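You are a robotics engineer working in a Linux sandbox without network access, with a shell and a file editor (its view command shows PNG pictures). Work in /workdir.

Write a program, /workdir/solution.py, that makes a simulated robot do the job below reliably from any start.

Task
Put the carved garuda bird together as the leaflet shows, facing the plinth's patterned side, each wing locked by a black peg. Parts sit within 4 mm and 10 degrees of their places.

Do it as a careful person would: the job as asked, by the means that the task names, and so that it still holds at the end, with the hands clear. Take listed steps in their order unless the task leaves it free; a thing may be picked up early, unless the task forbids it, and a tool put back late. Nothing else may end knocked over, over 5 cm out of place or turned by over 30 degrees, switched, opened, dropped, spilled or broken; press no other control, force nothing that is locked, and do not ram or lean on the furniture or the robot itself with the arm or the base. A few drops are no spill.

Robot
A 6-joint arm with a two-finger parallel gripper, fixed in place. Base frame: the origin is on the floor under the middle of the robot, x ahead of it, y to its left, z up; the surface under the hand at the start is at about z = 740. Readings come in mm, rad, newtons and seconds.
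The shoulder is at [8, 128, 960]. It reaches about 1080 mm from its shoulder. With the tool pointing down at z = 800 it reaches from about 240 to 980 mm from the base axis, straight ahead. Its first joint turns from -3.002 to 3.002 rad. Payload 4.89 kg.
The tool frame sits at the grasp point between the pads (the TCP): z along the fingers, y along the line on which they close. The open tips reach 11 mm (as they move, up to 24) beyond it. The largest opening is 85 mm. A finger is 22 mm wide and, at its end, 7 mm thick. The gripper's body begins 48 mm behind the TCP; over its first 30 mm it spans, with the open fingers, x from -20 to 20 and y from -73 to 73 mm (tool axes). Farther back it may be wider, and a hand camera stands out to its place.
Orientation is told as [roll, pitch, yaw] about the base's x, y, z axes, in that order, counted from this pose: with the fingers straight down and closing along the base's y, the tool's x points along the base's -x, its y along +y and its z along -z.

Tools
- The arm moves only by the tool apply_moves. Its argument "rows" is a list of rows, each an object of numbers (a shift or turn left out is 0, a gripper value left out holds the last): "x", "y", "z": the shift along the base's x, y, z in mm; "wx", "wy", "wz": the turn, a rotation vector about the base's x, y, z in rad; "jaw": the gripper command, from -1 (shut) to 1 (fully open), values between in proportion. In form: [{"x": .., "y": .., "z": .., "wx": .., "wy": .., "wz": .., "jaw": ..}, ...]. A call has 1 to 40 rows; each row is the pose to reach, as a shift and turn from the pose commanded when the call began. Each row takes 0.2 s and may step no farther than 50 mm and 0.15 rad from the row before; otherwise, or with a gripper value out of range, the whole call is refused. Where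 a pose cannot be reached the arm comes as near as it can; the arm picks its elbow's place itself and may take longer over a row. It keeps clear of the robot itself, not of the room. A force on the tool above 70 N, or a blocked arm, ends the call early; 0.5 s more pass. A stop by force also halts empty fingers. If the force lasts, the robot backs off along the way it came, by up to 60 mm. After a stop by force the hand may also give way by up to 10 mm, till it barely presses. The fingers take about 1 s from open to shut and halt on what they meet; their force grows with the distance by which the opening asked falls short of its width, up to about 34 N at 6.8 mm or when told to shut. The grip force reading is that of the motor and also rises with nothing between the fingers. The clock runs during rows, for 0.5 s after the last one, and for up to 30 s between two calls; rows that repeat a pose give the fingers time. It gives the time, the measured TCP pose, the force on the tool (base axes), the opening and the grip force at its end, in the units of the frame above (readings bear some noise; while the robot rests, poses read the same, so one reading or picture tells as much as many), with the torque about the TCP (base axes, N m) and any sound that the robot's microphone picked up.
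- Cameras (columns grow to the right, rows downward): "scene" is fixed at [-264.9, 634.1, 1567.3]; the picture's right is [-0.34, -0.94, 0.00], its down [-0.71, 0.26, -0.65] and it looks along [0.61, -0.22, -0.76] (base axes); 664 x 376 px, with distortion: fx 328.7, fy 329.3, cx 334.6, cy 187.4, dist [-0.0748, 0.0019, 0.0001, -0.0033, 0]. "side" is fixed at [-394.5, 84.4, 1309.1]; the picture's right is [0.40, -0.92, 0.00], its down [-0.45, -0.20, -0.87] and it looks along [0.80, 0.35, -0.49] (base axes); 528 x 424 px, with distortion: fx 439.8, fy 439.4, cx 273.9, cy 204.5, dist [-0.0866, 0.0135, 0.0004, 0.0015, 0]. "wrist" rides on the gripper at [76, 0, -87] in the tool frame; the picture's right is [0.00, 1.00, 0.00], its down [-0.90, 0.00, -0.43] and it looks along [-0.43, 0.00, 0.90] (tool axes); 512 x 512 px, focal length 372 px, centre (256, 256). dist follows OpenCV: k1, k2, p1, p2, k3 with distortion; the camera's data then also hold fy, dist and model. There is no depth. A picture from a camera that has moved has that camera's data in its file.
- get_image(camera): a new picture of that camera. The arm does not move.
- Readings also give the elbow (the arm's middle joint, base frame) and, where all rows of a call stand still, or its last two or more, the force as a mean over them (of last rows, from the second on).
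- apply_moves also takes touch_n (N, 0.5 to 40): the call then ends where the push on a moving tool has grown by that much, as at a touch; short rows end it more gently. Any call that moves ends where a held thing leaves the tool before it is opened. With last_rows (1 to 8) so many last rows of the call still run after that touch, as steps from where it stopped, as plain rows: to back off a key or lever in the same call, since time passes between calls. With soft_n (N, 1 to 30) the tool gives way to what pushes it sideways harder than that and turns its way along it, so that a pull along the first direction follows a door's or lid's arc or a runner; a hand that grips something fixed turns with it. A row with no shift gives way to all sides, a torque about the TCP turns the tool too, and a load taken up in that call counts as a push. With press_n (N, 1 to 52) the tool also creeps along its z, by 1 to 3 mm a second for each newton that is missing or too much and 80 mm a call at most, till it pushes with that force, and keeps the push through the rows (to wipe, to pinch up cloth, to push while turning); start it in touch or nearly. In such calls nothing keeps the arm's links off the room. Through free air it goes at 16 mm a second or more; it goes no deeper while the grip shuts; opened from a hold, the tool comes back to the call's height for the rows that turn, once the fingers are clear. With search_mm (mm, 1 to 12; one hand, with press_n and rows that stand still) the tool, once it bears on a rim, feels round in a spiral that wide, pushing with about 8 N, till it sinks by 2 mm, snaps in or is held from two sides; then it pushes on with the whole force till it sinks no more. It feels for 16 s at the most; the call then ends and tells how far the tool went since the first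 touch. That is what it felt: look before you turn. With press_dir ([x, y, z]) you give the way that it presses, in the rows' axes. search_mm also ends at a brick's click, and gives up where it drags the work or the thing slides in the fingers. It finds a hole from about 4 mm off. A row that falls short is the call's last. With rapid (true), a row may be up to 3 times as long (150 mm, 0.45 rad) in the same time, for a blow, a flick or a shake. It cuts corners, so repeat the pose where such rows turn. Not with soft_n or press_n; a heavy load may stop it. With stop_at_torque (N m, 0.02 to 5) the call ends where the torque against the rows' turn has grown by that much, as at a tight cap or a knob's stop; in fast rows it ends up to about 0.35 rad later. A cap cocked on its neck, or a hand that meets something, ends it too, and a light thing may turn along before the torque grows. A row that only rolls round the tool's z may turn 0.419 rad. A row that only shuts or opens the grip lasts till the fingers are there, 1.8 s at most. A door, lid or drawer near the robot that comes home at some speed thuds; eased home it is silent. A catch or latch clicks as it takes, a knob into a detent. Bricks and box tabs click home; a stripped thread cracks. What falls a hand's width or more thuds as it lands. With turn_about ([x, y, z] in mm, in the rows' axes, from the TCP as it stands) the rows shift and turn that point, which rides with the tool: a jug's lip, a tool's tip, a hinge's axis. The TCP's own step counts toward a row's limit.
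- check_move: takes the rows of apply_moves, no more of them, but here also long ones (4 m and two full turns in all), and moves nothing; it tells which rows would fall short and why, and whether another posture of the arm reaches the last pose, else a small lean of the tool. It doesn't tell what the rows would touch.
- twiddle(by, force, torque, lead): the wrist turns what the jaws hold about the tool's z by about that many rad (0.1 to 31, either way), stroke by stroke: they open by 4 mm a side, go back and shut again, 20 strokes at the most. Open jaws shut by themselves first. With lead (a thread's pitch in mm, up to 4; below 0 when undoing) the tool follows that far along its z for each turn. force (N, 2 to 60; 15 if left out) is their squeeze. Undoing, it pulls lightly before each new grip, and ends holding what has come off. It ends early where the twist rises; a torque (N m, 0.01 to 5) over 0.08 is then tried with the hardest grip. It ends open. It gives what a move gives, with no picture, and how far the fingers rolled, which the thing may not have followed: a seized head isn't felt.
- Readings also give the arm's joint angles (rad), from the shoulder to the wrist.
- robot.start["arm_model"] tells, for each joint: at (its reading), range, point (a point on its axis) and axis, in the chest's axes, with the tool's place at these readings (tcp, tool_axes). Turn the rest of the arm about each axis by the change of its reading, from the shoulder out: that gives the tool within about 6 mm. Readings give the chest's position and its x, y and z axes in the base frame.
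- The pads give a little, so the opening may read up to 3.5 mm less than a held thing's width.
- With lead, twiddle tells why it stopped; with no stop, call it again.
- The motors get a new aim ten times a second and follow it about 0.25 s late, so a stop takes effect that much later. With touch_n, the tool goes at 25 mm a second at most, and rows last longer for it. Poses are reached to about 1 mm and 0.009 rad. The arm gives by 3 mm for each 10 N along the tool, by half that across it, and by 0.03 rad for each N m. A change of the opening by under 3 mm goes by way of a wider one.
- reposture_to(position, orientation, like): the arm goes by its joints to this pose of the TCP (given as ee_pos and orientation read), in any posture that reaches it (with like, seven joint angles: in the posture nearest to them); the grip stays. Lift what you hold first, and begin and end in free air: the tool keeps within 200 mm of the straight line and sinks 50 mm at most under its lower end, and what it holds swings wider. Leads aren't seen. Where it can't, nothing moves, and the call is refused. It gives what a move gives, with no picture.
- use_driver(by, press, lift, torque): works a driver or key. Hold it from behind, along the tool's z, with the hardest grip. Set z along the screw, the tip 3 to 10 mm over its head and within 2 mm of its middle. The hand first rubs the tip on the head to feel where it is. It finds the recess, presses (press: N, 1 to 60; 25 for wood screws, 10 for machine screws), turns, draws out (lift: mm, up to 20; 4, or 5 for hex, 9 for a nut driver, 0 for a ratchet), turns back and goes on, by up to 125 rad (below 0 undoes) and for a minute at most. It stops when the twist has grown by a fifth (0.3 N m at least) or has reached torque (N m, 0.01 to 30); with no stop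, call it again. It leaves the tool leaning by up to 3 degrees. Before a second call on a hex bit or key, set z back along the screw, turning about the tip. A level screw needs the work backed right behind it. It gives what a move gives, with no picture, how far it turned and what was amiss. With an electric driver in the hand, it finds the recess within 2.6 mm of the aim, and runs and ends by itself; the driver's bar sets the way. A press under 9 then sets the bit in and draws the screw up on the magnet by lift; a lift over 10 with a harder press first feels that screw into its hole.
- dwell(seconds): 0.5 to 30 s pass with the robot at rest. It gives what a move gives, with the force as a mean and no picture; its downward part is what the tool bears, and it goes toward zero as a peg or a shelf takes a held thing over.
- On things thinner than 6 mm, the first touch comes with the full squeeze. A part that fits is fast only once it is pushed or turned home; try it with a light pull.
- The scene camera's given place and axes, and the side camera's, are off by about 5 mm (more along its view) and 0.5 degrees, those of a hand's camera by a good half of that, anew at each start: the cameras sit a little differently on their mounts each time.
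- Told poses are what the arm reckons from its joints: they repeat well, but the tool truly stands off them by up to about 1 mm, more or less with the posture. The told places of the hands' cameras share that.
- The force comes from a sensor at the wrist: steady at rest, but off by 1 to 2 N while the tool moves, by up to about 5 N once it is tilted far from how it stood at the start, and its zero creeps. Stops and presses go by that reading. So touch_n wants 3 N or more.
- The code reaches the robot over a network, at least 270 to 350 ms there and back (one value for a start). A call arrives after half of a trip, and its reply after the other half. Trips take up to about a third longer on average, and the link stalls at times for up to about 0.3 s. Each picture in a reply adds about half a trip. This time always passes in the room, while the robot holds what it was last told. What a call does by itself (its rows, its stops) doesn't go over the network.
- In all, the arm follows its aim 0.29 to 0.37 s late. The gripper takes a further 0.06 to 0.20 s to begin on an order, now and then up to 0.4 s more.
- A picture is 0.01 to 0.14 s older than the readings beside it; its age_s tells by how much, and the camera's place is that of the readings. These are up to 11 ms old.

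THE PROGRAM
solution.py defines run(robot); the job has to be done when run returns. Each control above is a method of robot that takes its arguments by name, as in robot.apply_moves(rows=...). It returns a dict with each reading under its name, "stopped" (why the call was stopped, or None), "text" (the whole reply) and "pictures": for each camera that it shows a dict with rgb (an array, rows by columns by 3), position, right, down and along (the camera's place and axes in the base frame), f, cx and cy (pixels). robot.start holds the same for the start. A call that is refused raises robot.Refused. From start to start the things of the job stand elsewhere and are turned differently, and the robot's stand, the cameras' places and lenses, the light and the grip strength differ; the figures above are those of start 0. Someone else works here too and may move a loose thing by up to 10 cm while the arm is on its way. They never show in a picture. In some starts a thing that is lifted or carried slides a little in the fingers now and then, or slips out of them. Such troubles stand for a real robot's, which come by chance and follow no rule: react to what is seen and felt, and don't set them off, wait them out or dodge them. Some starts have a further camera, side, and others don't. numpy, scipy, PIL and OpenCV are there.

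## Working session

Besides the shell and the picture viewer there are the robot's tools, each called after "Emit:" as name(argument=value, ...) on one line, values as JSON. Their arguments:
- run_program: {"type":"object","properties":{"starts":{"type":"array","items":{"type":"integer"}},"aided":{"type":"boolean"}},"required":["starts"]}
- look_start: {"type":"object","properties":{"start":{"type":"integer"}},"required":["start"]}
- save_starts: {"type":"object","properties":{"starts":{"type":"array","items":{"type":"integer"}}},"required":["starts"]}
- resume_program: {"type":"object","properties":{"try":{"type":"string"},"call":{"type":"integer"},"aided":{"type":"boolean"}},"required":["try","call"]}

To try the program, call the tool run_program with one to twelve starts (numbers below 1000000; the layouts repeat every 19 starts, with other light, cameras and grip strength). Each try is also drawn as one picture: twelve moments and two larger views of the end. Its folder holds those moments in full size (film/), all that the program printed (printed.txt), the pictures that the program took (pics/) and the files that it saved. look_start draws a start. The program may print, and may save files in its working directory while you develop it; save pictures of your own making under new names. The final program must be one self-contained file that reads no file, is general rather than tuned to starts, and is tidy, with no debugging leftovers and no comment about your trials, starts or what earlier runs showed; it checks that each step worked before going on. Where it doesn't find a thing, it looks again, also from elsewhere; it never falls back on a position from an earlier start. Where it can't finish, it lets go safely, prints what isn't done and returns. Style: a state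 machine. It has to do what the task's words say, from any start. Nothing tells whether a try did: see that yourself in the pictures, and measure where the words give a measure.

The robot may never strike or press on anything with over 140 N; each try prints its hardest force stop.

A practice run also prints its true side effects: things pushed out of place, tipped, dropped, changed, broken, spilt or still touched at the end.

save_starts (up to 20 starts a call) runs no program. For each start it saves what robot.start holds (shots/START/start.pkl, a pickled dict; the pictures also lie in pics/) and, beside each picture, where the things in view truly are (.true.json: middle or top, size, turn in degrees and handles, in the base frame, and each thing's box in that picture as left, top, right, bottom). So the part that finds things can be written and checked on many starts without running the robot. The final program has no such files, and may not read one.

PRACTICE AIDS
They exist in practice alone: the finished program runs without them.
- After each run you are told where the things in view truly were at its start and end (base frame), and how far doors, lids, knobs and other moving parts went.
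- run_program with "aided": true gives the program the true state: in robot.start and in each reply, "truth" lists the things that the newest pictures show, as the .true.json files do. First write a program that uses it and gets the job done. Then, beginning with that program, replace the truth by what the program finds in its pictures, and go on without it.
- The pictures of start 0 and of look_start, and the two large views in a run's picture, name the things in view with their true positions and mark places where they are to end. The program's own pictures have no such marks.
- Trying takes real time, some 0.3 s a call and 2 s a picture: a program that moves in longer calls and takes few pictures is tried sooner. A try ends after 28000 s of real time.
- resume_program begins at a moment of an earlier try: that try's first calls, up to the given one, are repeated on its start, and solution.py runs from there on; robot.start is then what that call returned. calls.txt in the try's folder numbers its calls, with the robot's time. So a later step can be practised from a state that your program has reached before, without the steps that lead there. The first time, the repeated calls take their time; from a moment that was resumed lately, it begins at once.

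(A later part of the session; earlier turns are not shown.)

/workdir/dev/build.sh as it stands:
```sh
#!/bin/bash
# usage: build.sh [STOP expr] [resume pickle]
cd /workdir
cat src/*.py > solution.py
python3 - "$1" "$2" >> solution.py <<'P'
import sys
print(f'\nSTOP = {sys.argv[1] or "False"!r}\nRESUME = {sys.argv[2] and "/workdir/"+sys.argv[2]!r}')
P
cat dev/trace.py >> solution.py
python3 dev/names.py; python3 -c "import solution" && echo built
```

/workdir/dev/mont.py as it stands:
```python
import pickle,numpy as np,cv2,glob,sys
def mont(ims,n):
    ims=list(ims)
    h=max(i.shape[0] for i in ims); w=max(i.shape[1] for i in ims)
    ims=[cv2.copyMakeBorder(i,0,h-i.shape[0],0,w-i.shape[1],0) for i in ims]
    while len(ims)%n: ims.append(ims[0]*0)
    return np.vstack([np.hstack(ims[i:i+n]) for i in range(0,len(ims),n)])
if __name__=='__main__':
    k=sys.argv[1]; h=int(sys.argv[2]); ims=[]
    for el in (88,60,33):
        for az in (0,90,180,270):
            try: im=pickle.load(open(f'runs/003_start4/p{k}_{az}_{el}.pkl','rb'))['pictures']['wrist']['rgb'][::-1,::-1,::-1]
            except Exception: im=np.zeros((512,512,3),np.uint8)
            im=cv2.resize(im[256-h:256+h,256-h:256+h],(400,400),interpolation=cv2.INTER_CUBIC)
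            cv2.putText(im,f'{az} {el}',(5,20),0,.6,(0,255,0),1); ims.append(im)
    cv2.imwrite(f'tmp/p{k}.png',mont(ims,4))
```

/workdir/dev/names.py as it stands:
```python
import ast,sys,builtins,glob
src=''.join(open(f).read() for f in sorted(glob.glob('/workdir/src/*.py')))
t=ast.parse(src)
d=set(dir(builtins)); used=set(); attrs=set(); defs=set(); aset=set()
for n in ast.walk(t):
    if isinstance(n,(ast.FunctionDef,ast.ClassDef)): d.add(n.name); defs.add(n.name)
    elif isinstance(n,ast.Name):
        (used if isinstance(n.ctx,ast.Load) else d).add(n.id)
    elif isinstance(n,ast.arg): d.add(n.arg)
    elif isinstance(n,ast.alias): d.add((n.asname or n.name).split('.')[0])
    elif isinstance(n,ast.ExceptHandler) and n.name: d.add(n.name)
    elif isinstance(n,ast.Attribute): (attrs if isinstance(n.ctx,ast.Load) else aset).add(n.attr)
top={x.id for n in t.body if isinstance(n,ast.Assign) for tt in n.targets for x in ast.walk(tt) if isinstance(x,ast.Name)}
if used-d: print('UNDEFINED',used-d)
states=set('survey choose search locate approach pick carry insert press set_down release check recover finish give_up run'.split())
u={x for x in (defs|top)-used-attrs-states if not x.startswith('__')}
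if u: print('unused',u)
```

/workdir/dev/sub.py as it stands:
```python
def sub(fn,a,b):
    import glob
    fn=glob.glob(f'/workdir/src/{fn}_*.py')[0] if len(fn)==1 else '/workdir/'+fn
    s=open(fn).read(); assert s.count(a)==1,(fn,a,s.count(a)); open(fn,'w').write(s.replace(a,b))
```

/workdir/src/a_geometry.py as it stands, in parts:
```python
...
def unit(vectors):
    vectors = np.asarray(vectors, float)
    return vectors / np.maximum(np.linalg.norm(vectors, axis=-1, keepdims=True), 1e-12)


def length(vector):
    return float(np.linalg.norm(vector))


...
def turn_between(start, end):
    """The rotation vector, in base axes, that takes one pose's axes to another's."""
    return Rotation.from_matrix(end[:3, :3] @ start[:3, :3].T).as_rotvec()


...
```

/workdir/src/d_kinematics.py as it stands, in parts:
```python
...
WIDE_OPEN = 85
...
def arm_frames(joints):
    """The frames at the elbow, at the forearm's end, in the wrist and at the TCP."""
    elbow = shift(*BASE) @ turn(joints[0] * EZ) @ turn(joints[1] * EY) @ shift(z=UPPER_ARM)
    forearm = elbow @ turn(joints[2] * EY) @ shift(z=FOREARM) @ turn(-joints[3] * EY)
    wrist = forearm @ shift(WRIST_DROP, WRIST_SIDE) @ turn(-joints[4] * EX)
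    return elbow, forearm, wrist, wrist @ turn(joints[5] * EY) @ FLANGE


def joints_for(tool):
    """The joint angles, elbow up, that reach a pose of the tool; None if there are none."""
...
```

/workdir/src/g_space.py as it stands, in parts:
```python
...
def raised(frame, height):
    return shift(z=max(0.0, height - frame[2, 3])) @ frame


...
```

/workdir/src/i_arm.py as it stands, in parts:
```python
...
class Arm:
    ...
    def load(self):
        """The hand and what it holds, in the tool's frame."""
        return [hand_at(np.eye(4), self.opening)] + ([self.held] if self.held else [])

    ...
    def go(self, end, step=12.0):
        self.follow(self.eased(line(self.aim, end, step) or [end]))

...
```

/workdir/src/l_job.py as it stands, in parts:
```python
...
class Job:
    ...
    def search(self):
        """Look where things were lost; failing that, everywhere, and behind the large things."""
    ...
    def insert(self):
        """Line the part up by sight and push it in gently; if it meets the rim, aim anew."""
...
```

```bash
cd /workdir && W=200 dev/lg 013_start1 148 157 "#"; head -c 1500 runs/013_start1/calls.txt; python3 - <<'E'
import sys; sys.path.insert(0,'/workdir/dev')
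print(open('/workdir/dev/load.py').read())
import pickle
s=pickle.load(open('/workdir/shots/1/start.pkl','rb'))
print({k:v for k,v in s.items() if k not in('pictures','text')})
E
```

```text
 #148 look eye [618. 348. 966.]
== CHOOSE body #148 clock 264.8 cpu 37 real 184
== LOCATE wing #148 clock 264.8 cpu 37 real 184
 #150 move 7 [227.4 -64.4 -32.9] j1.0 tNone -> [772.2, 357.1, 882.2] F[-1.6, 0.2, 1.0] w85.0 
 #151 look eye [800. 253. 926.]
 #153 move 12 [-34.2 43.2 17.1] j1.0 tNone -> [737.7, 400.7, 899.5] F[-0.7, -0.3, -0.2] w85.0 
 #154 look eye [679. 342. 980.]
 #156 move 11 [-43.1 33.7 -16.9] j1.0 tNone -> [694.6, 434.2, 882.9] F[0.2, -0.2, -0.1] w85.0 
 #157 look eye [591. 463. 927.]
== APPROACH wing #157 clock 277.3 cpu 38 real 192
1 1.5 s apply_moves
2 1.8 s get_image
3 2.4 s check_move
4 6.0 s apply_moves
5 6.4 s get_image
6 7.0 s check_move
7 9.4 s apply_moves
8 9.7 s get_image
9 10.2 s check_move
10 12.5 s apply_moves
11 12.8 s get_image
12 13.4 s check_move
13 16.0 s apply_moves
14 16.3 s get_image
15 16.9 s check_move
16 19.8 s apply_moves
17 20.1 s get_image
18 20.7 s check_move
19 22.7 s apply_moves
20 23.0 s get_image
21 23.7 s check_move
22 28.5 s apply_moves
23 28.8 s get_image
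24 29.4 s check_move
25 33.4 s apply_moves
26 33.7 s get_image
27 34.3 s check_move
28 37.6 s apply_moves
29 38.0 s get_image
30 38.6 s check_move
31 42.6 s apply_moves
32 42.9 s get_image
33 43.5 s check_move
34 47.0 s apply_moves
35 47.3 s get_image
36 64.8 s check_move
37 67.9 s apply_moves
38 68.3 s get_image
39 69.0 s check_move
40 75.2 s apply_moves
41 75.5 s get_image
42 76.1 s check_move
43 80.5 s apply_moves
44 80.8 s get_image
45 81.5 s check_move
46 88.0 s apply_moves
47 88.4 s get_image
48 89.0 s check_move
49 92.2 s apply_moves
50 92.5 s get_image
51 95.7 s check_move
52 99.0 s apply_moves
53 99.3 s get_image
54 99.9 s check_move
55 103.3 s apply_moves
56 103.6 s get_image
57 104.2 s check_move
58 107.4 s apply_moves
59 107.7 s get_image
60 110.2 s check_move
61 113.2 s apply_moves
62 113.5 s get_image
63 117.2 s apply_moves
64 119.0 s apply_moves
65 119.3 s get_image
66 121.7 s apply_moves
67 122.2 s check_move
68 128.6 s apply_moves
69 128.9 s get_image
70 131.6 s apply_moves
71 131.9 s get_image
72 134.import glob,pickle,sys,json,time,os
sys.path.insert(0,'/workdir/dev')
for f in sorted(glob.glob('/workdir/src/*.py')): exec(compile(open(f).read(),f,'exec'))
from mont import mont
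np.set_printoptions(precision=2,suppress=True,linewidth=170)
exec(open('/workdir/dev/tools.py').read())

{'stopped': None, 'clock': 0.0, 'ee_pos': [527.9, 263.4, 1039.7], 'orientation': [0.0, -0.002, 0.0], 'force': [0.0, 0.0, 0.0], 'wrist_torque': [0.0, 0.0, 0.0], 'width': 85.0, 'grip_force': 0.0, 'joint angles': [0.26, 0.096, 0.0, 1.737, 1.834, 1.571, 0.26], 'elbow': [98.0, 17.1, 1383.1], 'chest position': [-0.1, 0.1, 960.1], 'chest axes': [[1.0, 0.0, 0.0], [0.0, 1.0, 0.0], [0.0, 0.0, 1.0]], 'arm_model': {'at': [0.26023, 0.09634, 0.0, 1.73643, 1.83417, 1.57045, 0.26058], 'range': [[-2.96706, 2.96706], [-1.65806, 1.95477], [0.0, 0.0], [0.03491, 2.86234], [-1.15192, 4.76475], [-2.96706, 2.96706], [-3.05433, 3.05433]], 'point': [[60.0, 0.0, 0.0], [24.5, 133.4, 0.0], [24.5, 133.4, 0.0], [97.7, 17.3, 423.0], [463.6, 114.7, 321.6], [430.9, 237.4, 321.6], [527.7, 263.3, 221.7]], 'axis': [[0.0, 0.0, 1.0], [-0.2574, 0.9663, 0.0], [0.0, 0.0, 0.0], [-0.2574, 0.9663, 0.0], [0.2574, -0.9663, 0.0], [-0.9663, -0.2574, -0.0016], [0.0015, 0.0007, -1.0]], 'slides': [False, False, False, False, False, False, False], 'tcp': [527.9, 263.4, 79.7], 'tool_axes': [[-1.0, 0.0003, -0.0015], [0.0003, 1.0, 0.0007], [0.0015, 0.0007, -1.0]]}}
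```

```bash
cd /workdir && python3 - <<'E'
import sys; sys.path.insert(0,'dev')
from sub import sub
sub('i','''        jaw = {} if opening is None else {'jaw': float(2 * opening / WIDE_OPEN - 1)}
        shifts = [np.r_[(frame - self.aim)[:3, 3], turn_between(self.aim, frame)] for frame in poses]
        return [dict(zip(('x', 'y', 'z', 'wx', 'wy', 'wz'), row.tolist()), **jaw) for row in shifts]
''','''        """The rows for some poses; a turn goes on past half a circle rather than jump back."""
        jaw = {} if opening is None else {'jaw': float(2 * opening / WIDE_OPEN - 1)}
        rows, turned = [], np.zeros(3)
        for frame in poses:
            short = turn_between(self.aim, frame)
            turned = short if length(short - turned) < np.pi else short - 2 * np.pi * unit(short)
            numbers = np.r_[(frame - self.aim)[:3, 3], turned].tolist()
            rows.append(dict(zip(('x', 'y', 'z', 'wx', 'wy', 'wz'), numbers), **jaw))
        return rows
''')
E
cat > dev/e2.py <<'E'
R=TAP.r
JOB.arm.go(raised(JOB.arm.aim,1100))
print(JOB.arm.reading['joint angles'])
z=JOB.arm.aim[:3,2]; x=JOB.arm.aim[:3,0]; sg=-np.sign(JOB.arm.reading['joint angles'][-1])
vs_=[z*sg*0.14*k for k in range(1,33)]
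vs_+= [vs_[-1]+x*0.3, vs_[-1]]
try:
    o=R.apply_moves(rows=[dict(zip(('wx','wy','wz'),map(float,v))) for v in vs_]); print(o['text'])
except Exception as e: print('refused',e)
E
ls runs/013_start1/s | grep 0157; dev/build.sh "exec(open('/workdir/dev/e2.py').read(),globals()) or True" runs/013_start1/s/0157_APPROACH.pkl
```

```text
0157_APPROACH.pkl
built
```

Emit:
resume_program(try="013_start1", call=157, aided=true)

```text
start 1: the program ran to its end; ended at 290 s after 2 calls; force stops 0; side effects: none; picture: runs/014_start1/film.png
truly, at the start (base frame, mm): bird plinth middle [512.0, 446.0, 754.0], turned -9.0 degrees; carved bird body middle [328.0, 321.0, 768.0], turned 6.0 degrees; bird leg middle [228.0, 375.0, 780.0], turned 68.0 degrees; carved wing middle [755.0, 419.0, 793.0], turned -169.0 degrees; black locking peg middle [64.0, 456.0, 746.0], turned -82.0 degrees; bird leg middle [206.0, 637.0, 780.0], turned -106.0 degrees; carved wing middle [870.0, 344.0, 793.0], turned 11.0 degrees; black locking peg middle [163.0, 352.0, 746.0], turned -61.0 degrees; fan-shaped tail middle [724.0, 312.0, 807.0], turned 11.0 degrees; bird neck middle [116.0, 612.0, 768.0], turned 126.0 degrees; beaked bird head middle [452.0, 279.0, 756.0], turned 85.0 degrees; red crest middle [334.0, 447.0, 773.0], turned -6.0 degrees; wing holder middle [803.0, 377.0, 753.0], turned 11.0 degrees
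truly, at the end (base frame, mm): bird plinth middle [512.0, 446.0, 754.0], turned -9.0 degrees; carved bird body middle [513.0, 454.0, 846.0], turned -9.0 degrees; bird leg middle [526.0, 444.0, 791.0], turned -9.0 degrees; carved wing middle [755.0, 419.0, 793.0], turned -169.0 degrees; black locking peg middle [64.0, 456.0, 746.0], turned -82.0 degrees; bird leg middle [497.0, 449.0, 791.0], turned -9.0 degrees; carved wing middle [870.0, 344.0, 793.0], turned 11.0 degrees; black locking peg middle [163.0, 352.0, 746.0], turned -61.0 degrees; fan-shaped tail middle [724.0, 312.0, 807.0], turned 11.0 degrees; bird neck middle [116.0, 612.0, 768.0], turned 126.0 degrees; beaked bird head middle [452.0, 279.0, 756.0], turned 85.0 degrees; red crest middle [334.0, 447.0, 773.0], turned -6.0 degrees; wing holder middle [803.0, 377.0, 753.0], turned 11.0 degrees; bird leaflet middle [544.0, 704.0, 873.0], turned -11.0 degrees
END APPROACH undone ['left wing', 'right wing', 'left peg', 'right peg', 'tail', 'neck', 'head', 'crest'] clock 282.8 cpu 0 real 3 MB 93
```

```bash
cd /workdir && cat $(ls -d runs/* | tail -1)/log.txt | cut -c1-300
```

```text
== APPROACH wing #157 clock 0 cpu 0 real 0
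    #158 move 20 [  0.    0.  217.5] j9.0 tNone -> [694.1, 433.9, 1099.8] F[-1.0, 0.1, 0.3] w85.0 
[0.525, 0.51, 0.0, 1.182, 2.026, 1.89, 0.728]
clock: 289.4
ee_pos: [693.7, 435.0, 1100.3]
orientation: [0.298, 0.352, -2.695]
force: [-0.6, 0.1, 0.1]
wrist_torque: [0.07, -0.09, 0.05]
width: 85.0
grip_force: 0.1
joint angles: [0.527, 0.513, 0.0, 1.175, 2.016, 1.895, -3.061]
elbow: [237.0, 110.9, 1330.2]
out of reach, approached as far as the arm can: row 28 (row 28: joint 6 at its end (1 is at the shoulder); short by 1.0 mm and 0.122 rad)
joints allow a turn about the tool's z of: [6.109, 0.0]
chest position: [-0.1, 0.1, 960.1]
chest axes: [[1.0, 0.0, 0.0], [0.0, 1.0, 0.0], [0.0, 0.0, 1.0]]
END APPROACH undone ['left wing', 'right wing', 'left peg', 'right peg', 'tail', 'neck', 'head', 'crest'] clock 282.8 cpu 0 real 3 MB 93
```

```bash
cd /workdir && dev/build.sh "job.setbacks>3" runs/013_start1/s/0157_APPROACH.pkl
```

```text
built
```

Emit:
resume_program(try="013_start1", call=157, aided=true)

```text
start 1: the program ran to its end; ended at 627 s after 185 calls; force stops 0; side effects: garuda peg1 is still touched; picture: runs/015_start1/film.png
truly, at the start (base frame, mm): bird plinth middle [512.0, 446.0, 754.0], turned -9.0 degrees; carved bird body middle [328.0, 321.0, 768.0], turned 6.0 degrees; bird leg middle [228.0, 375.0, 780.0], turned 68.0 degrees; carved wing middle [755.0, 419.0, 793.0], turned -169.0 degrees; black locking peg middle [64.0, 456.0, 746.0], turned -82.0 degrees; bird leg middle [206.0, 637.0, 780.0], turned -106.0 degrees; carved wing middle [870.0, 344.0, 793.0], turned 11.0 degrees; black locking peg middle [163.0, 352.0, 746.0], turned -61.0 degrees; fan-shaped tail middle [724.0, 312.0, 807.0], turned 11.0 degrees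; bird neck middle [116.0, 612.0, 768.0], turned 126.0 degrees; beaked bird head middle [452.0, 279.0, 756.0], turned 85.0 degrees; red crest middle [334.0, 447.0, 773.0], turned -6.0 degrees; wing holder middle [803.0, 377.0, 753.0], turned 11.0 degrees
truly, at the end (base frame, mm): bird plinth middle [512.0, 446.0, 754.0], turned -9.0 degrees; carved bird body middle [512.0, 454.0, 846.0], turned -9.0 degrees; bird leg middle [526.0, 444.0, 791.0], turned -9.0 degrees; carved wing middle [585.0, 447.0, 885.0], turned -9.0 degrees; black locking peg middle [495.0, 461.0, 865.0], turned 2.0 degrees; bird leg middle [497.0, 449.0, 791.0], turned -9.0 degrees; carved wing middle [441.0, 469.0, 885.0], turned 172.0 degrees; black locking peg middle [163.0, 353.0, 770.0], turned -60.0 degrees; fan-shaped tail middle [724.0, 312.0, 807.0], turned 11.0 degrees; bird neck middle [116.0, 612.0, 768.0], turned 126.0 degrees; beaked bird head middle [452.0, 279.0, 756.0], turned 85.0 degrees; red crest middle [334.0, 447.0, 773.0], turned -6.0 degrees; leg holder middle [264.0, 498.0, 751.0], turned -6.0 degrees
END RECOVER undone ['left peg', 'tail', 'neck', 'head', 'crest'] clock 625.0 cpu 41 real 206 MB 208
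```

```bash
cd /workdir && dev/lg 015 0 900 "SEATED|^[A-Z_]+:|sight|lean|Error" | cut -c1-220 | tail -90
```

```text
 left wing w7 open 31/23 lift 25 cost 0.0 short 0 tcp [48. 0. 24.63] z [ 0. 0. -1.] y [0. 1. 0.] lean 0/0
 sight 0.3s out 25.6 gap 47.6 tipoff [47.59 0.94 -0.01] ang 0.3 inhand [-0.01 -0.04 -0. ] [-0.04 0.01 0.04]
 sight 0.3s out 6.0 gap 28.0 tipoff [28.04 -1.27 1.4 ] ang 0.3 inhand [-0.04 -0.03 -0. ] [-0.02 0. 0.01]
 sight 0.7s out -22.0 gap -0.0 tipoff [-0.03 0.23 0.66] ang 0.5 inhand [-0.04 -0.03 -0. ] [-0.02 0. 0.01]
 SEATED left wing like 0.77 gap 0.93 beside 0.67 ang 3.2 wing [584.4 447.4 884. ] yaw -8.7 tilt 3.3 | err [-0.6 0.4 -1. ] tyaw -9 ttilt 3
 right wing w7 open 31/23 lift 25 cost 0.0 short 0 tcp [48. 0. 24.63] z [ 0. 0. -1.] y [0. 1. 0.] lean 0/0
 sight 0.3s out 25.9 gap 47.9 tipoff [47.92 -0.98 -0.32] ang 0.3 inhand [-0. -0.01 -0. ] [-0.01 0.02 0.14]
 sight 0.4s out 5.7 gap 27.7 tipoff [27.65 0.67 0.44] ang 0.3 inhand [ 0. -0.02 -0. ] [-0.02 0.02 0.11]
 sight 0.8s out -21.9 gap 0.1 tipoff [ 0.1 -0.24 0.69] ang 0.4 inhand [ 0. -0.02 -0. ] [-0.02 0.02 0.11]
 SEATED right wing like 0.79 gap 0.87 beside 0.74 ang 3.2 wing [442.2 469.7 884.2] yaw 171.6 tilt 3.2 | err [ 1.2 0.7 -0.8] tyaw 172 ttilt 3
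 right peg w12 open 36/28 lift 25 cost 2.5 short 12.0 tcp [ -1.03 -20.51 47.14] z [ 0.04 0.71 -0.71] y [-1. 0.05 0. ] lean 45/45
 sight 0.5s out 25.1 gap 57.1 tipoff [-0.11 0.95 57.12] ang 0.1 inhand [-0.11 0.02 -0. ] [-0. -0. -0.07]
 sight 0.5s out 6.2 gap 38.2 tipoff [-0.04 -0.24 38.25] ang 0.1 inhand [-0.13 0.03 -0. ] [-0. -0. -0.05]
 sight 0.5s out -21.7 gap 10.3 tipoff [-0.15 -0.45 10.28] ang 0.1 inhand [-0.13 0.03 -0. ] [-0. -0. -0.05]
 SEATED right peg like 0.46 gap 0.47 beside 0.02 ang 0.8 peg [495.2 461.4 865.7] yaw -9.1 tilt 0.7 | err [0.2 0.4 0.7] tyaw 2 ttilt 0
 left peg w12 open 36/22 lift 25 cost 3.1 short 9.0 tcp [-19.5 -9.47 43.31] z [ 0.87 0.42 -0.26] y [-0.44 0.9 0. ] lean 15/75
CARRY: there is no way to carry the peg
 left peg w12 open 36/22 lift 25 cost 1.0 short 9.0 tcp [-18.21 -8.11 42.84] z [ 0.88 0.39 -0.26] y [-0.41 0.91 0. ] lean 8/75
CARRY: there is no way to carry the peg
 left peg w12 open 36/22 lift 25 cost 1.0 short 9.0 tcp [-19.9 -1.16 42.84] z [ 0.96 0.06 -0.26] y [-0.06 1. 0. ] lean 9/75
CARRY: there is no way to carry the peg
 left peg w12 open 36/22 lift 25 cost 1.0 short 9.0 tcp [-19.68 -3.17 42.84] z [ 0.95 0.15 -0.26] y [-0.16 0.99 0. ] lean 8/75
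CARRY: there is no way to carry the peg
```

```bash
cd /workdir && W=330 dev/lg 015 240 275 | head -60; cat dev/tools.py
```

```text
 #241 move 14 [ 35.1 -38.9 8.1] j1.0 tNone -> [471.8, 421.9, 939.6] F[-1.1, 0.5, 0.9] w84.7 
 #242 look eye [419. 332. 991.]
 best 0.83 [track_bird 1] plinth [511.7 447.2 754. ] yaw -9.5 tilt 0.0 | err [-0.3 1.2 -0. ] tyaw -9 ttilt 0
 best 0.62 [track_bird 1] leg [526.3 444.9 791.5] yaw -10.7 tilt 0.1 | err [0.3 0.9 0.5] tyaw -9 ttilt 0
 best 0.71 [track_bird 1] leg [496.9 449.9 791.6] yaw -9.3 tilt 0.2 | err [-0.1 0.9 0.6] tyaw -9 ttilt 0
 best 0.68 [track_bird 1] body [512.4 453.7 845.7] yaw -9.1 tilt 0.1 | err [ 0.4 -0.3 -0.3] tyaw -9 ttilt 0
 best 0.80 [track_bird 1] wing [584.2 447.2 884.3] yaw -8.7 tilt 3.1 | err [-0.8 0.2 -0.7] tyaw -9 ttilt 3
 best 0.67 [track_bird 1] wing [442.4 469.9 884.8] yaw 171.1 tilt 2.6 | err [ 1.4 0.9 -0.2] tyaw 172 ttilt 3
 best 0.15 [track_bird 1] peg [495.4 461.4 875.5] yaw -9.1 tilt 0.2 | err [ 0.4 0.4 10.5] tyaw 2 ttilt 0
 best 0.46 [find_seated 8] peg [495.2 461.4 865.7] yaw -9.1 tilt 0.7 | err [0.2 0.4 0.7] tyaw 2 ttilt 0
 SEATED right peg like 0.46 gap 0.47 beside 0.02 ang 0.8 peg [495.2 461.4 865.7] yaw -9.1 tilt 0.7 | err [0.2 0.4 0.7] tyaw 2 ttilt 0
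== CHOOSE peg #242 clock 450.2 cpu 18 real 103
== LOCATE peg #242 clock 450.2 cpu 18 real 103
 #244 move 12 [-300.2 -87.3 -136.9] j1.0 tNone -> [171.8, 335.2, 802.9] F[-1.2, 0.3, 0.5] w85.0 
 #245 look eye [226. 242. 846.]
 #247 move 13 [-12.2 18.8 4.1] j1.0 tNone -> [159.2, 353.6, 807.0] F[-1.9, -0.7, 0.8] w85.0 
 #248 look eye [243. 354. 888.]
 #250 move 19 [-3.8 -8.3 -0.8] j1.0 tNone -> [155.2, 345.7, 805.9] F[-0.8, -0.5, 1.6] w85.0 
 #251 look eye [108. 263. 871.]
 best 0.88 [review 1] leg holder [265.2 499.4 751. ] yaw -6.7 tilt 0.0 | err [1.2 1.4 0. ] tyaw -6 ttilt 0
 best 0.78 [review 1] neck [116.1 616. 768.8] yaw 145.5 tilt 0.1 | err [0.1 4. 0.8] tyaw 126 ttilt 0
 like 0.77 [locate] peg [163.5 352.8 746. ] yaw 170.7 tilt 90.2 | err [0.5 0.8 0. ] tyaw -61 ttilt 90
 like 0.80 [locate] peg [163.5 352.8 746.1] yaw -177.4 tilt 89.9 | err [0.5 0.8 0.1] tyaw -61 ttilt 90
== APPROACH peg #251 clock 465.8 cpu 19 real 110
 plans 6 1.6s
 left peg w12 open 36/22 lift 25 cost 3.1 short 9.0 tcp [-19.5 -9.47 43.31] z [ 0.87 0.42 -0.26] y [-0.44 0.9 0. ] lean 15/75
 #253 move 22 [-19.7 -8.2 5.3] j-0.2 tNone -> [136.3, 337.2, 811.6] F[-0.6, -0.4, 0.3] w36.0 
== PICK peg #253 clock 474.1 cpu 20 real 114
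 #254 look eye [183. 362. 916.]
 best 0.92 [pick 1] peg [163.6 352.8 746.1] yaw -177.5 tilt 89.9 | err [0.6 0.8 0.1] tyaw -61 ttilt 90
 #255 move 12 [ 9.9 5.5 -43.6] j9.0 t6 -> [145.7, 342.3, 767.5] F[-0.3, -0.4, 0.9] w36.0 
 #256 move 1 [0. 0. 0.] j-1.0 tNone -> [145.6, 342.4, 767.5] F[-0.8, 0.2, 0.9] w12.2 
 #257 look eye [191. 368. 872.]
 best 0.88 [fit_held 1] peg [163.5 352.9 746.1] yaw -177.6 tilt 89.9 | err [0.5 0.9 0.1] tyaw -61 ttilt 90
== CARRY peg #257 clock 479.8 cpu 20 real 117
 #258 move 6 [ 0. 0. 25.] j9.0 tNone -> [145.4, 342.3, 792.7] F[-0.3, -0.5, 0.2] w12.2 
 #259 check q [1.032, -0.331, 2.49, 2.384, 1.703, -2.62] would fall short: row 5, 6, 7, 8, 9, 10, 11, 12, 13, 14, 15, 16, 17, 18, 19, 20, 21, 22, 23, 24, 25, 26, 27, 28, 29, 30, 31, 32, 33, 34, 35 (row 5: the arm would meet the robot's body; short by 21.0 m
 #260 check q [1.032, -0.351, 2.472, 2.345, 1.703, -2.62] would fall short: row 5, 6, 7, 8, 9, 10, 11, 12, 13, 14, 15, 16, 17, 18, 19, 20, 21, 22, 23, 24, 25, 26, 27, 28, 29, 30, 31, 32, 33, 34, 35, 36, 37, 38 (row 5: the arm would meet the robot's body; sho
 #261 check q [1.032, -0.337, 2.485, 2.373, 1.703, -2.62] would fall short: row 5, 6, 7, 8, 9, 10, 11, 12, 13, 14, 15 (row 5: the arm would meet the robot's body; short by 24.0 mm and 0.0 rad; another posture of the arm reaches the last pose)
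CARRY: there is no way to carry the peg
== RECOVER peg #261 clock 482.6 cpu 21 real 122
== CARRY peg #261 clock 482.6 cpu 21 real 122
 #262 move 6 [ 0. 0. 25.] j9.0 tNone -> [145.7, 342.6, 817.8] F[-0.7, 0.0, 0.3] w12.2 
 #264 move 3 [ -0.5 -0.3 -24.8] j9.0 tNone -> [144.8, 342.4, 792.8] F[-0.6, 0.0, 0.4] w12.2 
== SET_DOWN peg #264 clock 488.8 cpu 21 real 124
 #265 look eye [191. 368. 897.]
 best 0.88 [fit_held 1] peg [163.1 352.5 771.1] yaw -177.5 tilt 89.9 | err [0.1 0.5 0.1] tyaw -61 ttilt 90
 #266 move 3 [ 0.3 0.2 -9. ] j9.0 t6 -> [145.3, 342.6, 784.0] F[-0.6, -0.1, 0.9] w12.2 
 #267 move 17 [ 0. 0. -20.] j9.0 t3 -> [145.4, 342.8, 767.5] F[-1.3, 0.3, 0.5] w12.2 row 16: TOUCH
== RELEASE peg #267 clock 495.0 cpu 21 real 127
 #268 move 1 [0. 0. 0.] j-0.2 tNone -> [145.4, 342.8, 767.5] F[-0.8, 0.0, 0.2] w36.0 
 #269 move 9 [-10.1 -5.3 43.5] j9.0 tNone -> [135.5, 337.1, 810.9] F[-0.2, -0.5, 0.1] w36.0 
== LOCATE peg #269 clock 499.4 cpu 21 real 128
 #271 move 8 [49.9 15. -8.4] j1.0 tNone -> [185.4, 352.8, 802.4] F[-1.8, -0.4, 1.1] w85.0 
 #272 look eye [293. 353. 846.]
 #274 move 12 [-22.5 0.9 4.3] j1.0 tNone -> [163.5, 353.0, 807.0] F[-0.7, -1.1, 1.2] w85.0 
 #275 look eye [205. 281. 887.]
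NAMES={'bird plinth':'plinth','carved bird body':'body','bird leg':'leg','carved wing':'wing','black locking peg':'peg','fan-shaped tail':'tail','bird neck':'neck','beaked bird head':'head','red crest':'crest','leg holder':'leg holder','wing holder':'wing holder','bird leaflet':'leaflet'}
TC={'plinth':(0,0,14),'body':(0,-1,28),'leg':(0,-5,40.5),'wing':(51.5,0,33),'peg':(0,0,23.5),'tail':(0,0,55),'neck':(0,0,28),'head':(0,-10,16),'crest':(0,0,22.5),'leg holder':(0,0,11),'wing holder':(0,0,13),'leaflet':(0,0,132.5)}
def true_thing(t):
    k=NAMES[t['name']]
    return Thing(k,upright(t['centre'],t['yaw']*DEG)@turn(EX*t['tilt']*DEG)@shift(*-np.array(TC[k],float)))
def show(t): return f"{t.kind} {np.round(apply(t.pose,TC[t.kind]),1)} yaw {yaw_of(t.pose)/DEG:.1f} tilt {tilt_of(t.pose)/DEG:.1f}"
def overlay(view,things,h=256,size=512,c=None,flip=True,hand=False):
    c=np.array([256,256]) if c is None else np.round(c).astype(int); z=size/2/h
    im=cv2.getRectSubPix(view.rgb,(2*h,2*h),(c[0]-.5,c[1]-.5))
    im=np.clip(cv2.resize(im,(size,size),interpolation=cv2.INTER_CUBIC),0,255).astype(np.uint8)[:,:,::-1].copy()
    for t in things:
        o=Outline(t,Canvas(view,[o for o in things if o is not t]),max(1.,4/z))
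        for p,same in zip((o.pixels-c+h+.5)*z-.5,o.inside==o.outside): cv2.circle(im,tuple(np.round(p*4).astype(int)),2,(255,0,255) if same else (0,255,0),-1,cv2.LINE_AA,2)
    return im[::-1,::-1].copy() if flip else im
def views4(pat,w=85):
    D=pickle.load(open('/workdir/tmp/delta4.pkl','rb')); V=[]
    for fn in sorted(glob.glob(pat)):
        d=pickle.load(open(fn,'rb')); v=View(d['pictures']['wrist'],d.get('last',{}).get('width',w),CAMERA_MOUNT@D,np.array([0,.03])); v.name=fn; v.truth=d.get('truth'); V.append(v)
    return V
TAB=Thing('table',np.eye(4),Shape([box(BLUE,(-400,1200),(100,900),(700,740))]))
def grid(c,r,s=5): 
    a=np.arange(-r,r+1,s); return np.stack(np.meshgrid(a,a),-1).reshape(-1,2)+np.array(c[:2],float)
import inspect
def pfit(fn,sets,prior=1.5,reaches=(5,3,3,2,2,2),others=(),verbose=True):
    """sets: [(views,pose)]"""
    sig=inspect.signature(fn).parameters; names=list(sig); p0=np.array([float(sig[n].default) for n in names]); n=len(p0)
    nv=sum(len(s[0]) for s in sets); x=np.zeros(n+6*len(sets)+2*nv)
    spread=np.r_[np.full(n,prior),np.tile([9,9,9,.2,.2,.2],len(sets)),np.full(2*nv,.3)]
    BB=[[Canvas(v,[TAB,*(s[2] if len(s)>2 else others)]) for v in s[0]] for s in sets]
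    for reach in reaches:
        S=fn(*(p0+x[:n])); E=np.vstack([p.ends for p in S.pieces]); EC=np.concatenate([[p.colour]*len(p.ends) for p in S.pieces]); dE=[]
        for k in range(n):
            S2=fn(*(p0+x[:n]+.02*np.eye(n)[k]))
            def near(p,q):
                d=q.vertices[np.linalg.norm(p.ends[:,:,None]-q.vertices,axis=3).argmin(2)]-p.ends
                return d*(np.linalg.norm(d,axis=2,keepdims=True)<.1)/.02
            dE.append(np.vstack([near(p,q) for p,q in zip(S.pieces,S2.pieces)]))
        dE=np.array(dE).reshape(n,len(E),2,3); R,O,W=[],[],[]; j=0; ths=[]
        for i,(s,B) in enumerate(zip(sets,BB)):
            g=Guess(Thing(fn.__name__,s[1],S),frame=shift(*s[1][:3,3])); c=x[n+6*i:][:6]; th=g.moved(c); ths.append(th)
            for b in B:
                o=Outline(th,b,2.); off,sure=o.measure(reach); r=o.rates(apply(g.frame,c[:3])); P=apply(inverse(th.pose),o.points)
                d=E[:,1]-E[:,0]; a=np.clip(((P[:,None]-E[:,0])*d).sum(2)/(d*d).sum(1),0,1); e=(np.linalg.norm(E[:,0]+a[...,None]*d-P[:,None],axis=2)+(EC!=o.inside[:,None])).argmin(1); a=a[np.arange(len(e)),e][:,None]
                J=np.zeros((len(P),len(x))); J[:,:n]=np.einsum('knd,nd->nk',dE[:,e,0]*(1-a)+dE[:,e,1]*a,r[:,:3]@th.pose[:3,:3]); J[:,n+6*i:n+6*i+6]=r; q=n+6*len(sets)+2*j; J[:,q:q+2]=o.normals; j+=1
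                R.append(J);O.append(off-o.normals@x[q:q+2]);W.append(sure)
        O=np.concatenate(O);W=np.concatenate(W); x+=robust_step(np.vstack(R),O,W*4,reach/3,x,spread)
    if verbose: print(fn.__name__,'res',np.median(abs(O[W>.5])).round(2),','.join(f'{k}={v:.2f}' for k,v in zip(names,p0+x[:n])),[show(t) for t in ths if t.kind in TC])
    return ths
import pickle
def _pid(o):
    if isinstance(o,type) and globals().get(o.__name__) is o and o.__name__ not in('Rotation',): return ('class',o.__name__)
    if isinstance(o,Shape):
        for k,s in SHAPES.items():
            if s is o: return ('shape',k)
    if isinstance(o,Place) and o.name in PLACES: return ('place',o.name)
    if type(o).__name__=='Tap': return ('robot',0)
    if isinstance(o,enum.Enum): return ('state',o.name)
    if isinstance(o,View): return ('view',0)
def dump(o,fn):
    class P(pickle.Pickler):
        def persistent_id(s,o): return _pid(o)
    with open(fn,'wb') as f: P(f).dump(o)
def undump(fn,robot=None):
    class U(pickle.Unpickler):
        def persistent_load(s,p): return {'class':lambda n:globals()[n],'shape':SHAPES.get,'place':PLACES.get,'robot':lambda n:robot,'state':lambda n:State[n],'view':lambda n:None}[p[0]](p[1])
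    return U(open(fn,'rb')).load()
def rundir(r):
    import glob
    return sorted(glob.glob(f'/workdir/runs/*{r}' if '_' in str(r) else f'/workdir/runs/{int(r):03d}_*'))[-1]
def getv(r,n,mount=None):
    d=undump(f'{rundir(r)}/v/{n:04d}.pkl'); p=d['pic']; p['rgb']=cv2.imdecode(p['rgb'],1)
    v=View(p,d['opening'],d['mount'] if mount is None else mount,d['cast']); v.job=d['job']; v.truth=d['truth']; v.n=n
    return v
def vnums(r):
    import os
    return sorted(int(f[:4]) for f in os.listdir(rundir(r)+'/v'))
def gets(r,n):
    import glob
    return undump([f for f in sorted(glob.glob(rundir(r)+'/s/*'),key=os.path.getmtime) if int(f.split('/')[-1][:4])>=n][0])['job']
```

```bash
cd /workdir && cat > dev/e2.py <<'E'
import re
R=TAP.r; A=JOB.arm
A.go(raised(A.aim,1100))
def conf(pan,r,z,pitch,bend=1.57,roll=0):
    c=(r*r+z*z-425**2-392**2)/(2*425*392); e=np.arccos(c); l=np.arctan2(r,z)-np.arctan2(392*np.sin(e),425+392*c)
    return np.array([pan,l,e,l+e-pitch,bend,roll])
q0=joints_for(A.aim)
for pan in (-.6,0,.5,1.,1.5,2.):
  for z,pitch,bend,roll in [(z,0,1.57,0) for z in (-50,50,150,250,350,450,600)]+([(150,-.8,1.57,0),(150,.5,1.57,0),(150,0,.9,0),(150,0,2.2,0),(150,0,1.57,3),(350,.8,1.57,0),(350,-.8,1.57,0)] if pan in (0,1) else []):
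    Q=[conf(pan,r,z,pitch,bend,roll) for r in np.linspace(420,80,35)]
    Q=[q0+(Q[0]-q0)*k/6 for k in range(1,6)]+Q
    try:
        o=R.check_move(rows=A.rows([arm_frames(q)[3] for q in Q]))
        m=re.search(r'\(row (\d+): ([^;]*); ([^;]*)',o['text'])
        if m: k=int(m[1])-1; print(pan,z,pitch,bend,roll,'r',420-(k-5)*10,Q[k],m[2],m[3])
        else: print(pan,z,pitch,'ok')
    except Exception as e: print('refused',e)
E
dev/build.sh "exec(open('/workdir/dev/e2.py').read(),globals()) or True"
```

```text
built
```

Emit:
run_program(starts=[1], aided=true)

```text
start 1: the program ran to its end; ended at 21 s after 57 calls; force stops 0; side effects: none; picture: runs/016_start1/film.png
truly, at the start (base frame, mm): bird plinth middle [512.0, 446.0, 754.0], turned -9.0 degrees; carved bird body middle [328.0, 321.0, 768.0], turned 6.0 degrees; bird leg middle [228.0, 375.0, 780.0], turned 68.0 degrees; carved wing middle [755.0, 419.0, 793.0], turned -169.0 degrees; black locking peg middle [64.0, 456.0, 746.0], turned -82.0 degrees; bird leg middle [206.0, 637.0, 780.0], turned -106.0 degrees; carved wing middle [870.0, 344.0, 793.0], turned 11.0 degrees; black locking peg middle [163.0, 352.0, 746.0], turned -61.0 degrees; fan-shaped tail middle [724.0, 312.0, 807.0], turned 11.0 degrees; bird neck middle [116.0, 612.0, 768.0], turned 126.0 degrees; beaked bird head middle [452.0, 279.0, 756.0], turned 85.0 degrees; red crest middle [334.0, 447.0, 773.0], turned -6.0 degrees; wing holder middle [803.0, 377.0, 753.0], turned 11.0 degrees
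truly, at the end (base frame, mm): bird plinth middle [512.0, 446.0, 754.0], turned -9.0 degrees; carved bird body middle [328.0, 321.0, 768.0], turned 6.0 degrees; bird leg middle [228.0, 375.0, 780.0], turned 68.0 degrees; carved wing middle [755.0, 419.0, 793.0], turned -169.0 degrees; black locking peg middle [64.0, 456.0, 746.0], turned -82.0 degrees; bird leg middle [206.0, 637.0, 780.0], turned -106.0 degrees; carved wing middle [870.0, 344.0, 793.0], turned 11.0 degrees; black locking peg middle [163.0, 352.0, 746.0], turned -61.0 degrees; fan-shaped tail middle [724.0, 312.0, 807.0], turned 11.0 degrees; bird neck middle [116.0, 612.0, 768.0], turned 126.0 degrees; beaked bird head middle [452.0, 279.0, 756.0], turned 85.0 degrees; red crest middle [334.0, 447.0, 773.0], turned -6.0 degrees
END SURVEY undone ['left leg', 'right leg', 'body', 'left wing', 'right wing', 'left peg', 'right peg', 'tail', 'neck', 'head', 'crest'] clock 2.3 cpu 1 real 19 MB 96
```

```bash
cd /workdir && cat $(ls -d runs/* | tail -1)/log.txt | sed 's/the arm would meet//; s/  */ /g' | cut -c1-130
```

```text
== SURVEY None #0 clock 0 cpu 0 real 0
 #1 move 7 [ 0. 0. 60.3] j9.0 tNone -> [527.9, 263.5, 1100.2] F[-0.8, -0.5, -0.6] w85.0 
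-0.6 -50 0 1.57 0 r 140 [-0.6 0.74 2.78 3.53 1.57 0. ] the robot's body short by 4.0 mm and 0.0 rad
-0.6 50 0 1.57 0 r 130 [-0.6 0.04 2.81 2.84 1.57 0. ] the robot's body short by 9.0 mm and 0.0 rad
-0.6 150 0 1.57 0 r 80 [-0.6 -0.68 2.73 2.05 1.57 0. ] the robot's body short by 5.0 mm and 0.0 rad
-0.6 250 0 ok
-0.6 350 0 ok
-0.6 450 0 ok
-0.6 600 0 ok
0 -50 0 1.57 0 r 140 [0. 0.74 2.78 3.53 1.57 0. ] the robot's body short by 4.0 mm and 0.0 rad
0 50 0 1.57 0 r 130 [0. 0.04 2.81 2.84 1.57 0. ] the robot's body short by 9.0 mm and 0.0 rad
0 150 0 1.57 0 r 80 [ 0. -0.68 2.73 2.05 1.57 0. ] the robot's body short by 5.0 mm and 0.0 rad
0 250 0 ok
0 350 0 ok
0 450 0 ok
0 600 0 ok
0 150 -0.8 ok
0 150 0.5 1.57 0 r 140 [ 0. -0.41 2.64 1.73 1.57 0. ] the robot's body short by 11.0 mm and 0.0 rad
0 150 0 ok
0 150 0 ok
0 150 0 ok
0 350 0.8 1.57 0 r 110 [ 0. -0.72 2.21 0.69 1.57 0. ] the robot's body short by 5.0 mm and 0.0 rad
0 350 -0.8 ok
0.5 -50 0 1.57 0 r 140 [0.5 0.74 2.78 3.53 1.57 0. ] the robot's body short by 4.0 mm and 0.0 rad
0.5 50 0 1.57 0 r 130 [0.5 0.04 2.81 2.84 1.57 0. ] the robot's body short by 9.0 mm and 0.0 rad
0.5 150 0 1.57 0 r 90 [ 0.5 -0.63 2.72 2.08 1.57 0. ] the robot's body short by 10.0 mm and 0.0 rad
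0.5 250 0 1.57 0 r 130 [ 0.5 -0.63 2.44 1.81 1.57 0. ] the robot's body short by 9.0 mm and 0.0 rad
0.5 350 0 1.57 0 r 140 [ 0.5 -0.63 2.19 1.55 1.57 0. ] the robot's body short by 11.0 mm and 0.0 rad
0.5 450 0 1.57 0 r 130 [ 0.5 -0.62 1.92 1.3 1.57 0. ] the robot's body short by 11.0 mm and 0.0 rad
0.5 600 0 ok
1.0 -50 0 1.57 0 r 140 [1. 0.74 2.78 3.53 1.57 0. ] the robot's body short by 4.0 mm and 0.0 rad
1.0 50 0 1.57 0 r 130 [1. 0.04 2.81 2.84 1.57 0. ] the robot's body short by 9.0 mm and 0.0 rad
1.0 150 0 1.57 0 r 170 [ 1. -0.3 2.58 2.28 1.57 0. ] the robot's body short by 6.0 mm and 0.0 rad
1.0 250 0 1.57 0 r 230 [ 1. -0.31 2.29 1.98 1.57 0. ] the robot's body short by 11.0 mm and 0.0 rad
1.0 350 0 1.57 0 r 260 [ 1. -0.31 2.02 1.71 1.57 0. ] the robot's body short by 11.0 mm and 0.0 rad
1.0 450 0 1.57 0 r 270 [ 1. -0.29 1.75 1.46 1.57 0. ] the robot's body short by 4.0 mm and 0.0 rad
1.0 600 0 1.57 0 r 220 [ 1. -0.29 1.35 1.06 1.57 0. ] the robot's body short by 5.0 mm and 0.0 rad
1.0 150 -0.8 1.57 0 r 170 [ 1. -0.3 2.58 3.08 1.57 0. ] the robot's body short by 6.0 mm and 0.0 rad
1.0 150 0.5 1.57 0 r 170 [ 1. -0.3 2.58 1.78 1.57 0. ] the robot's body short by 5.0 mm and 0.0 rad
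1.0 150 0 0.9 0 r 170 [ 1. -0.3 2.58 2.28 0.9 0. ] the robot's body short by 5.0 mm and 0.0 rad
1.0 150 0 2.2 0 r 170 [ 1. -0.3 2.58 2.28 2.2 0. ] the robot's body short by 6.0 mm and 0.0 rad
1.0 150 0 1.57 3 r 170 [ 1. -0.3 2.58 2.28 1.57 3. ] the robot's body short by 6.0 mm and 0.0 rad
1.0 350 0.8 1.57 0 r 260 [ 1. -0.31 2.02 0.91 1.57 0. ] the robot's body short by 11.0 mm and 0.0 rad
1.0 350 -0.8 1.57 0 r 260 [ 1. -0.31 2.02 2.51 1.57 0. ] the robot's body short by 12.0 mm and 0.0 rad
1.5 -50 0 1.57 0 r 140 [1.5 0.74 2.78 3.53 1.57 0. ] the robot's body short by 4.0 mm and 0.0 rad
1.5 50 0 1.57 0 r 130 [1.5 0.04 2.81 2.84 1.57 0. ] the robot's body short by 9.0 mm and 0.0 rad
1.5 150 0 1.57 0 r 190 [ 1.5 -0.24 2.55 2.31 1.57 0. ] the robot's body short by 12.0 mm and 0.0 rad
1.5 250 0 1.57 0 r 260 [ 1.5 -0.23 2.23 2. 1.57 0. ] the robot's body short by 10.0 mm and 0.0 rad
1.5 350 0 1.57 0 r 290 [ 1.5 -0.23 1.96 1.73 1.57 0. ] the robot's body short by 11.0 mm and 0.0 rad
1.5 450 0 1.57 0 r 300 [ 1.5 -0.21 1.7 1.48 1.57 0. ] the robot's body short by 5.0 mm and 0.0 rad
1.5 600 0 1.57 0 r 250 [ 1.5 -0.23 1.3 1.08 1.57 0. ] the robot's body short by 11.0 mm and 0.0 rad
2.0 -50 0 1.57 0 r 150 [2. 0.72 2.76 3.48 1.57 0. ] the robot's body short by 13.0 mm and 0.0 rad
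2.0 50 0 1.57 0 r 130 [2. 0.04 2.81 2.84 1.57 0. ] the robot's body short by 9.0 mm and 0.0 rad
2.0 150 0 1.57 0 r 260 [ 2. -0.05 2.39 2.35 1.57 0. ] the robot's body short by 9.0 mm and 0.0 rad
2.0 250 0 1.57 0 r 330 [ 2. -0.05 2.08 2.03 1.57 0. ] the robot's body short by 10.0 mm and 0.0 rad
2.0 350 0 1.57 0 r 370 [ 2. -0.03 1.8 1.76 1.57 0. ] the robot's body short by 4.0 mm and 0.0 rad
2.0 450 0 1.57 0 r 370 [ 2. -0.05 1.56 1.51 1.57 0. ] the robot's body short by 10.0 mm and 0.0 rad
2.0 600 0 1.57 0 r 330 [ 2. -0.05 1.15 1.11 1.57 0. ] the robot's body short by 10.0 mm and 0.0 rad
END SURVEY undone ['left leg', 'right leg', 'body', 'left wing', 'right wing', 'left peg', 'right peg', 'tail', 'neck', 'head', 'c
```

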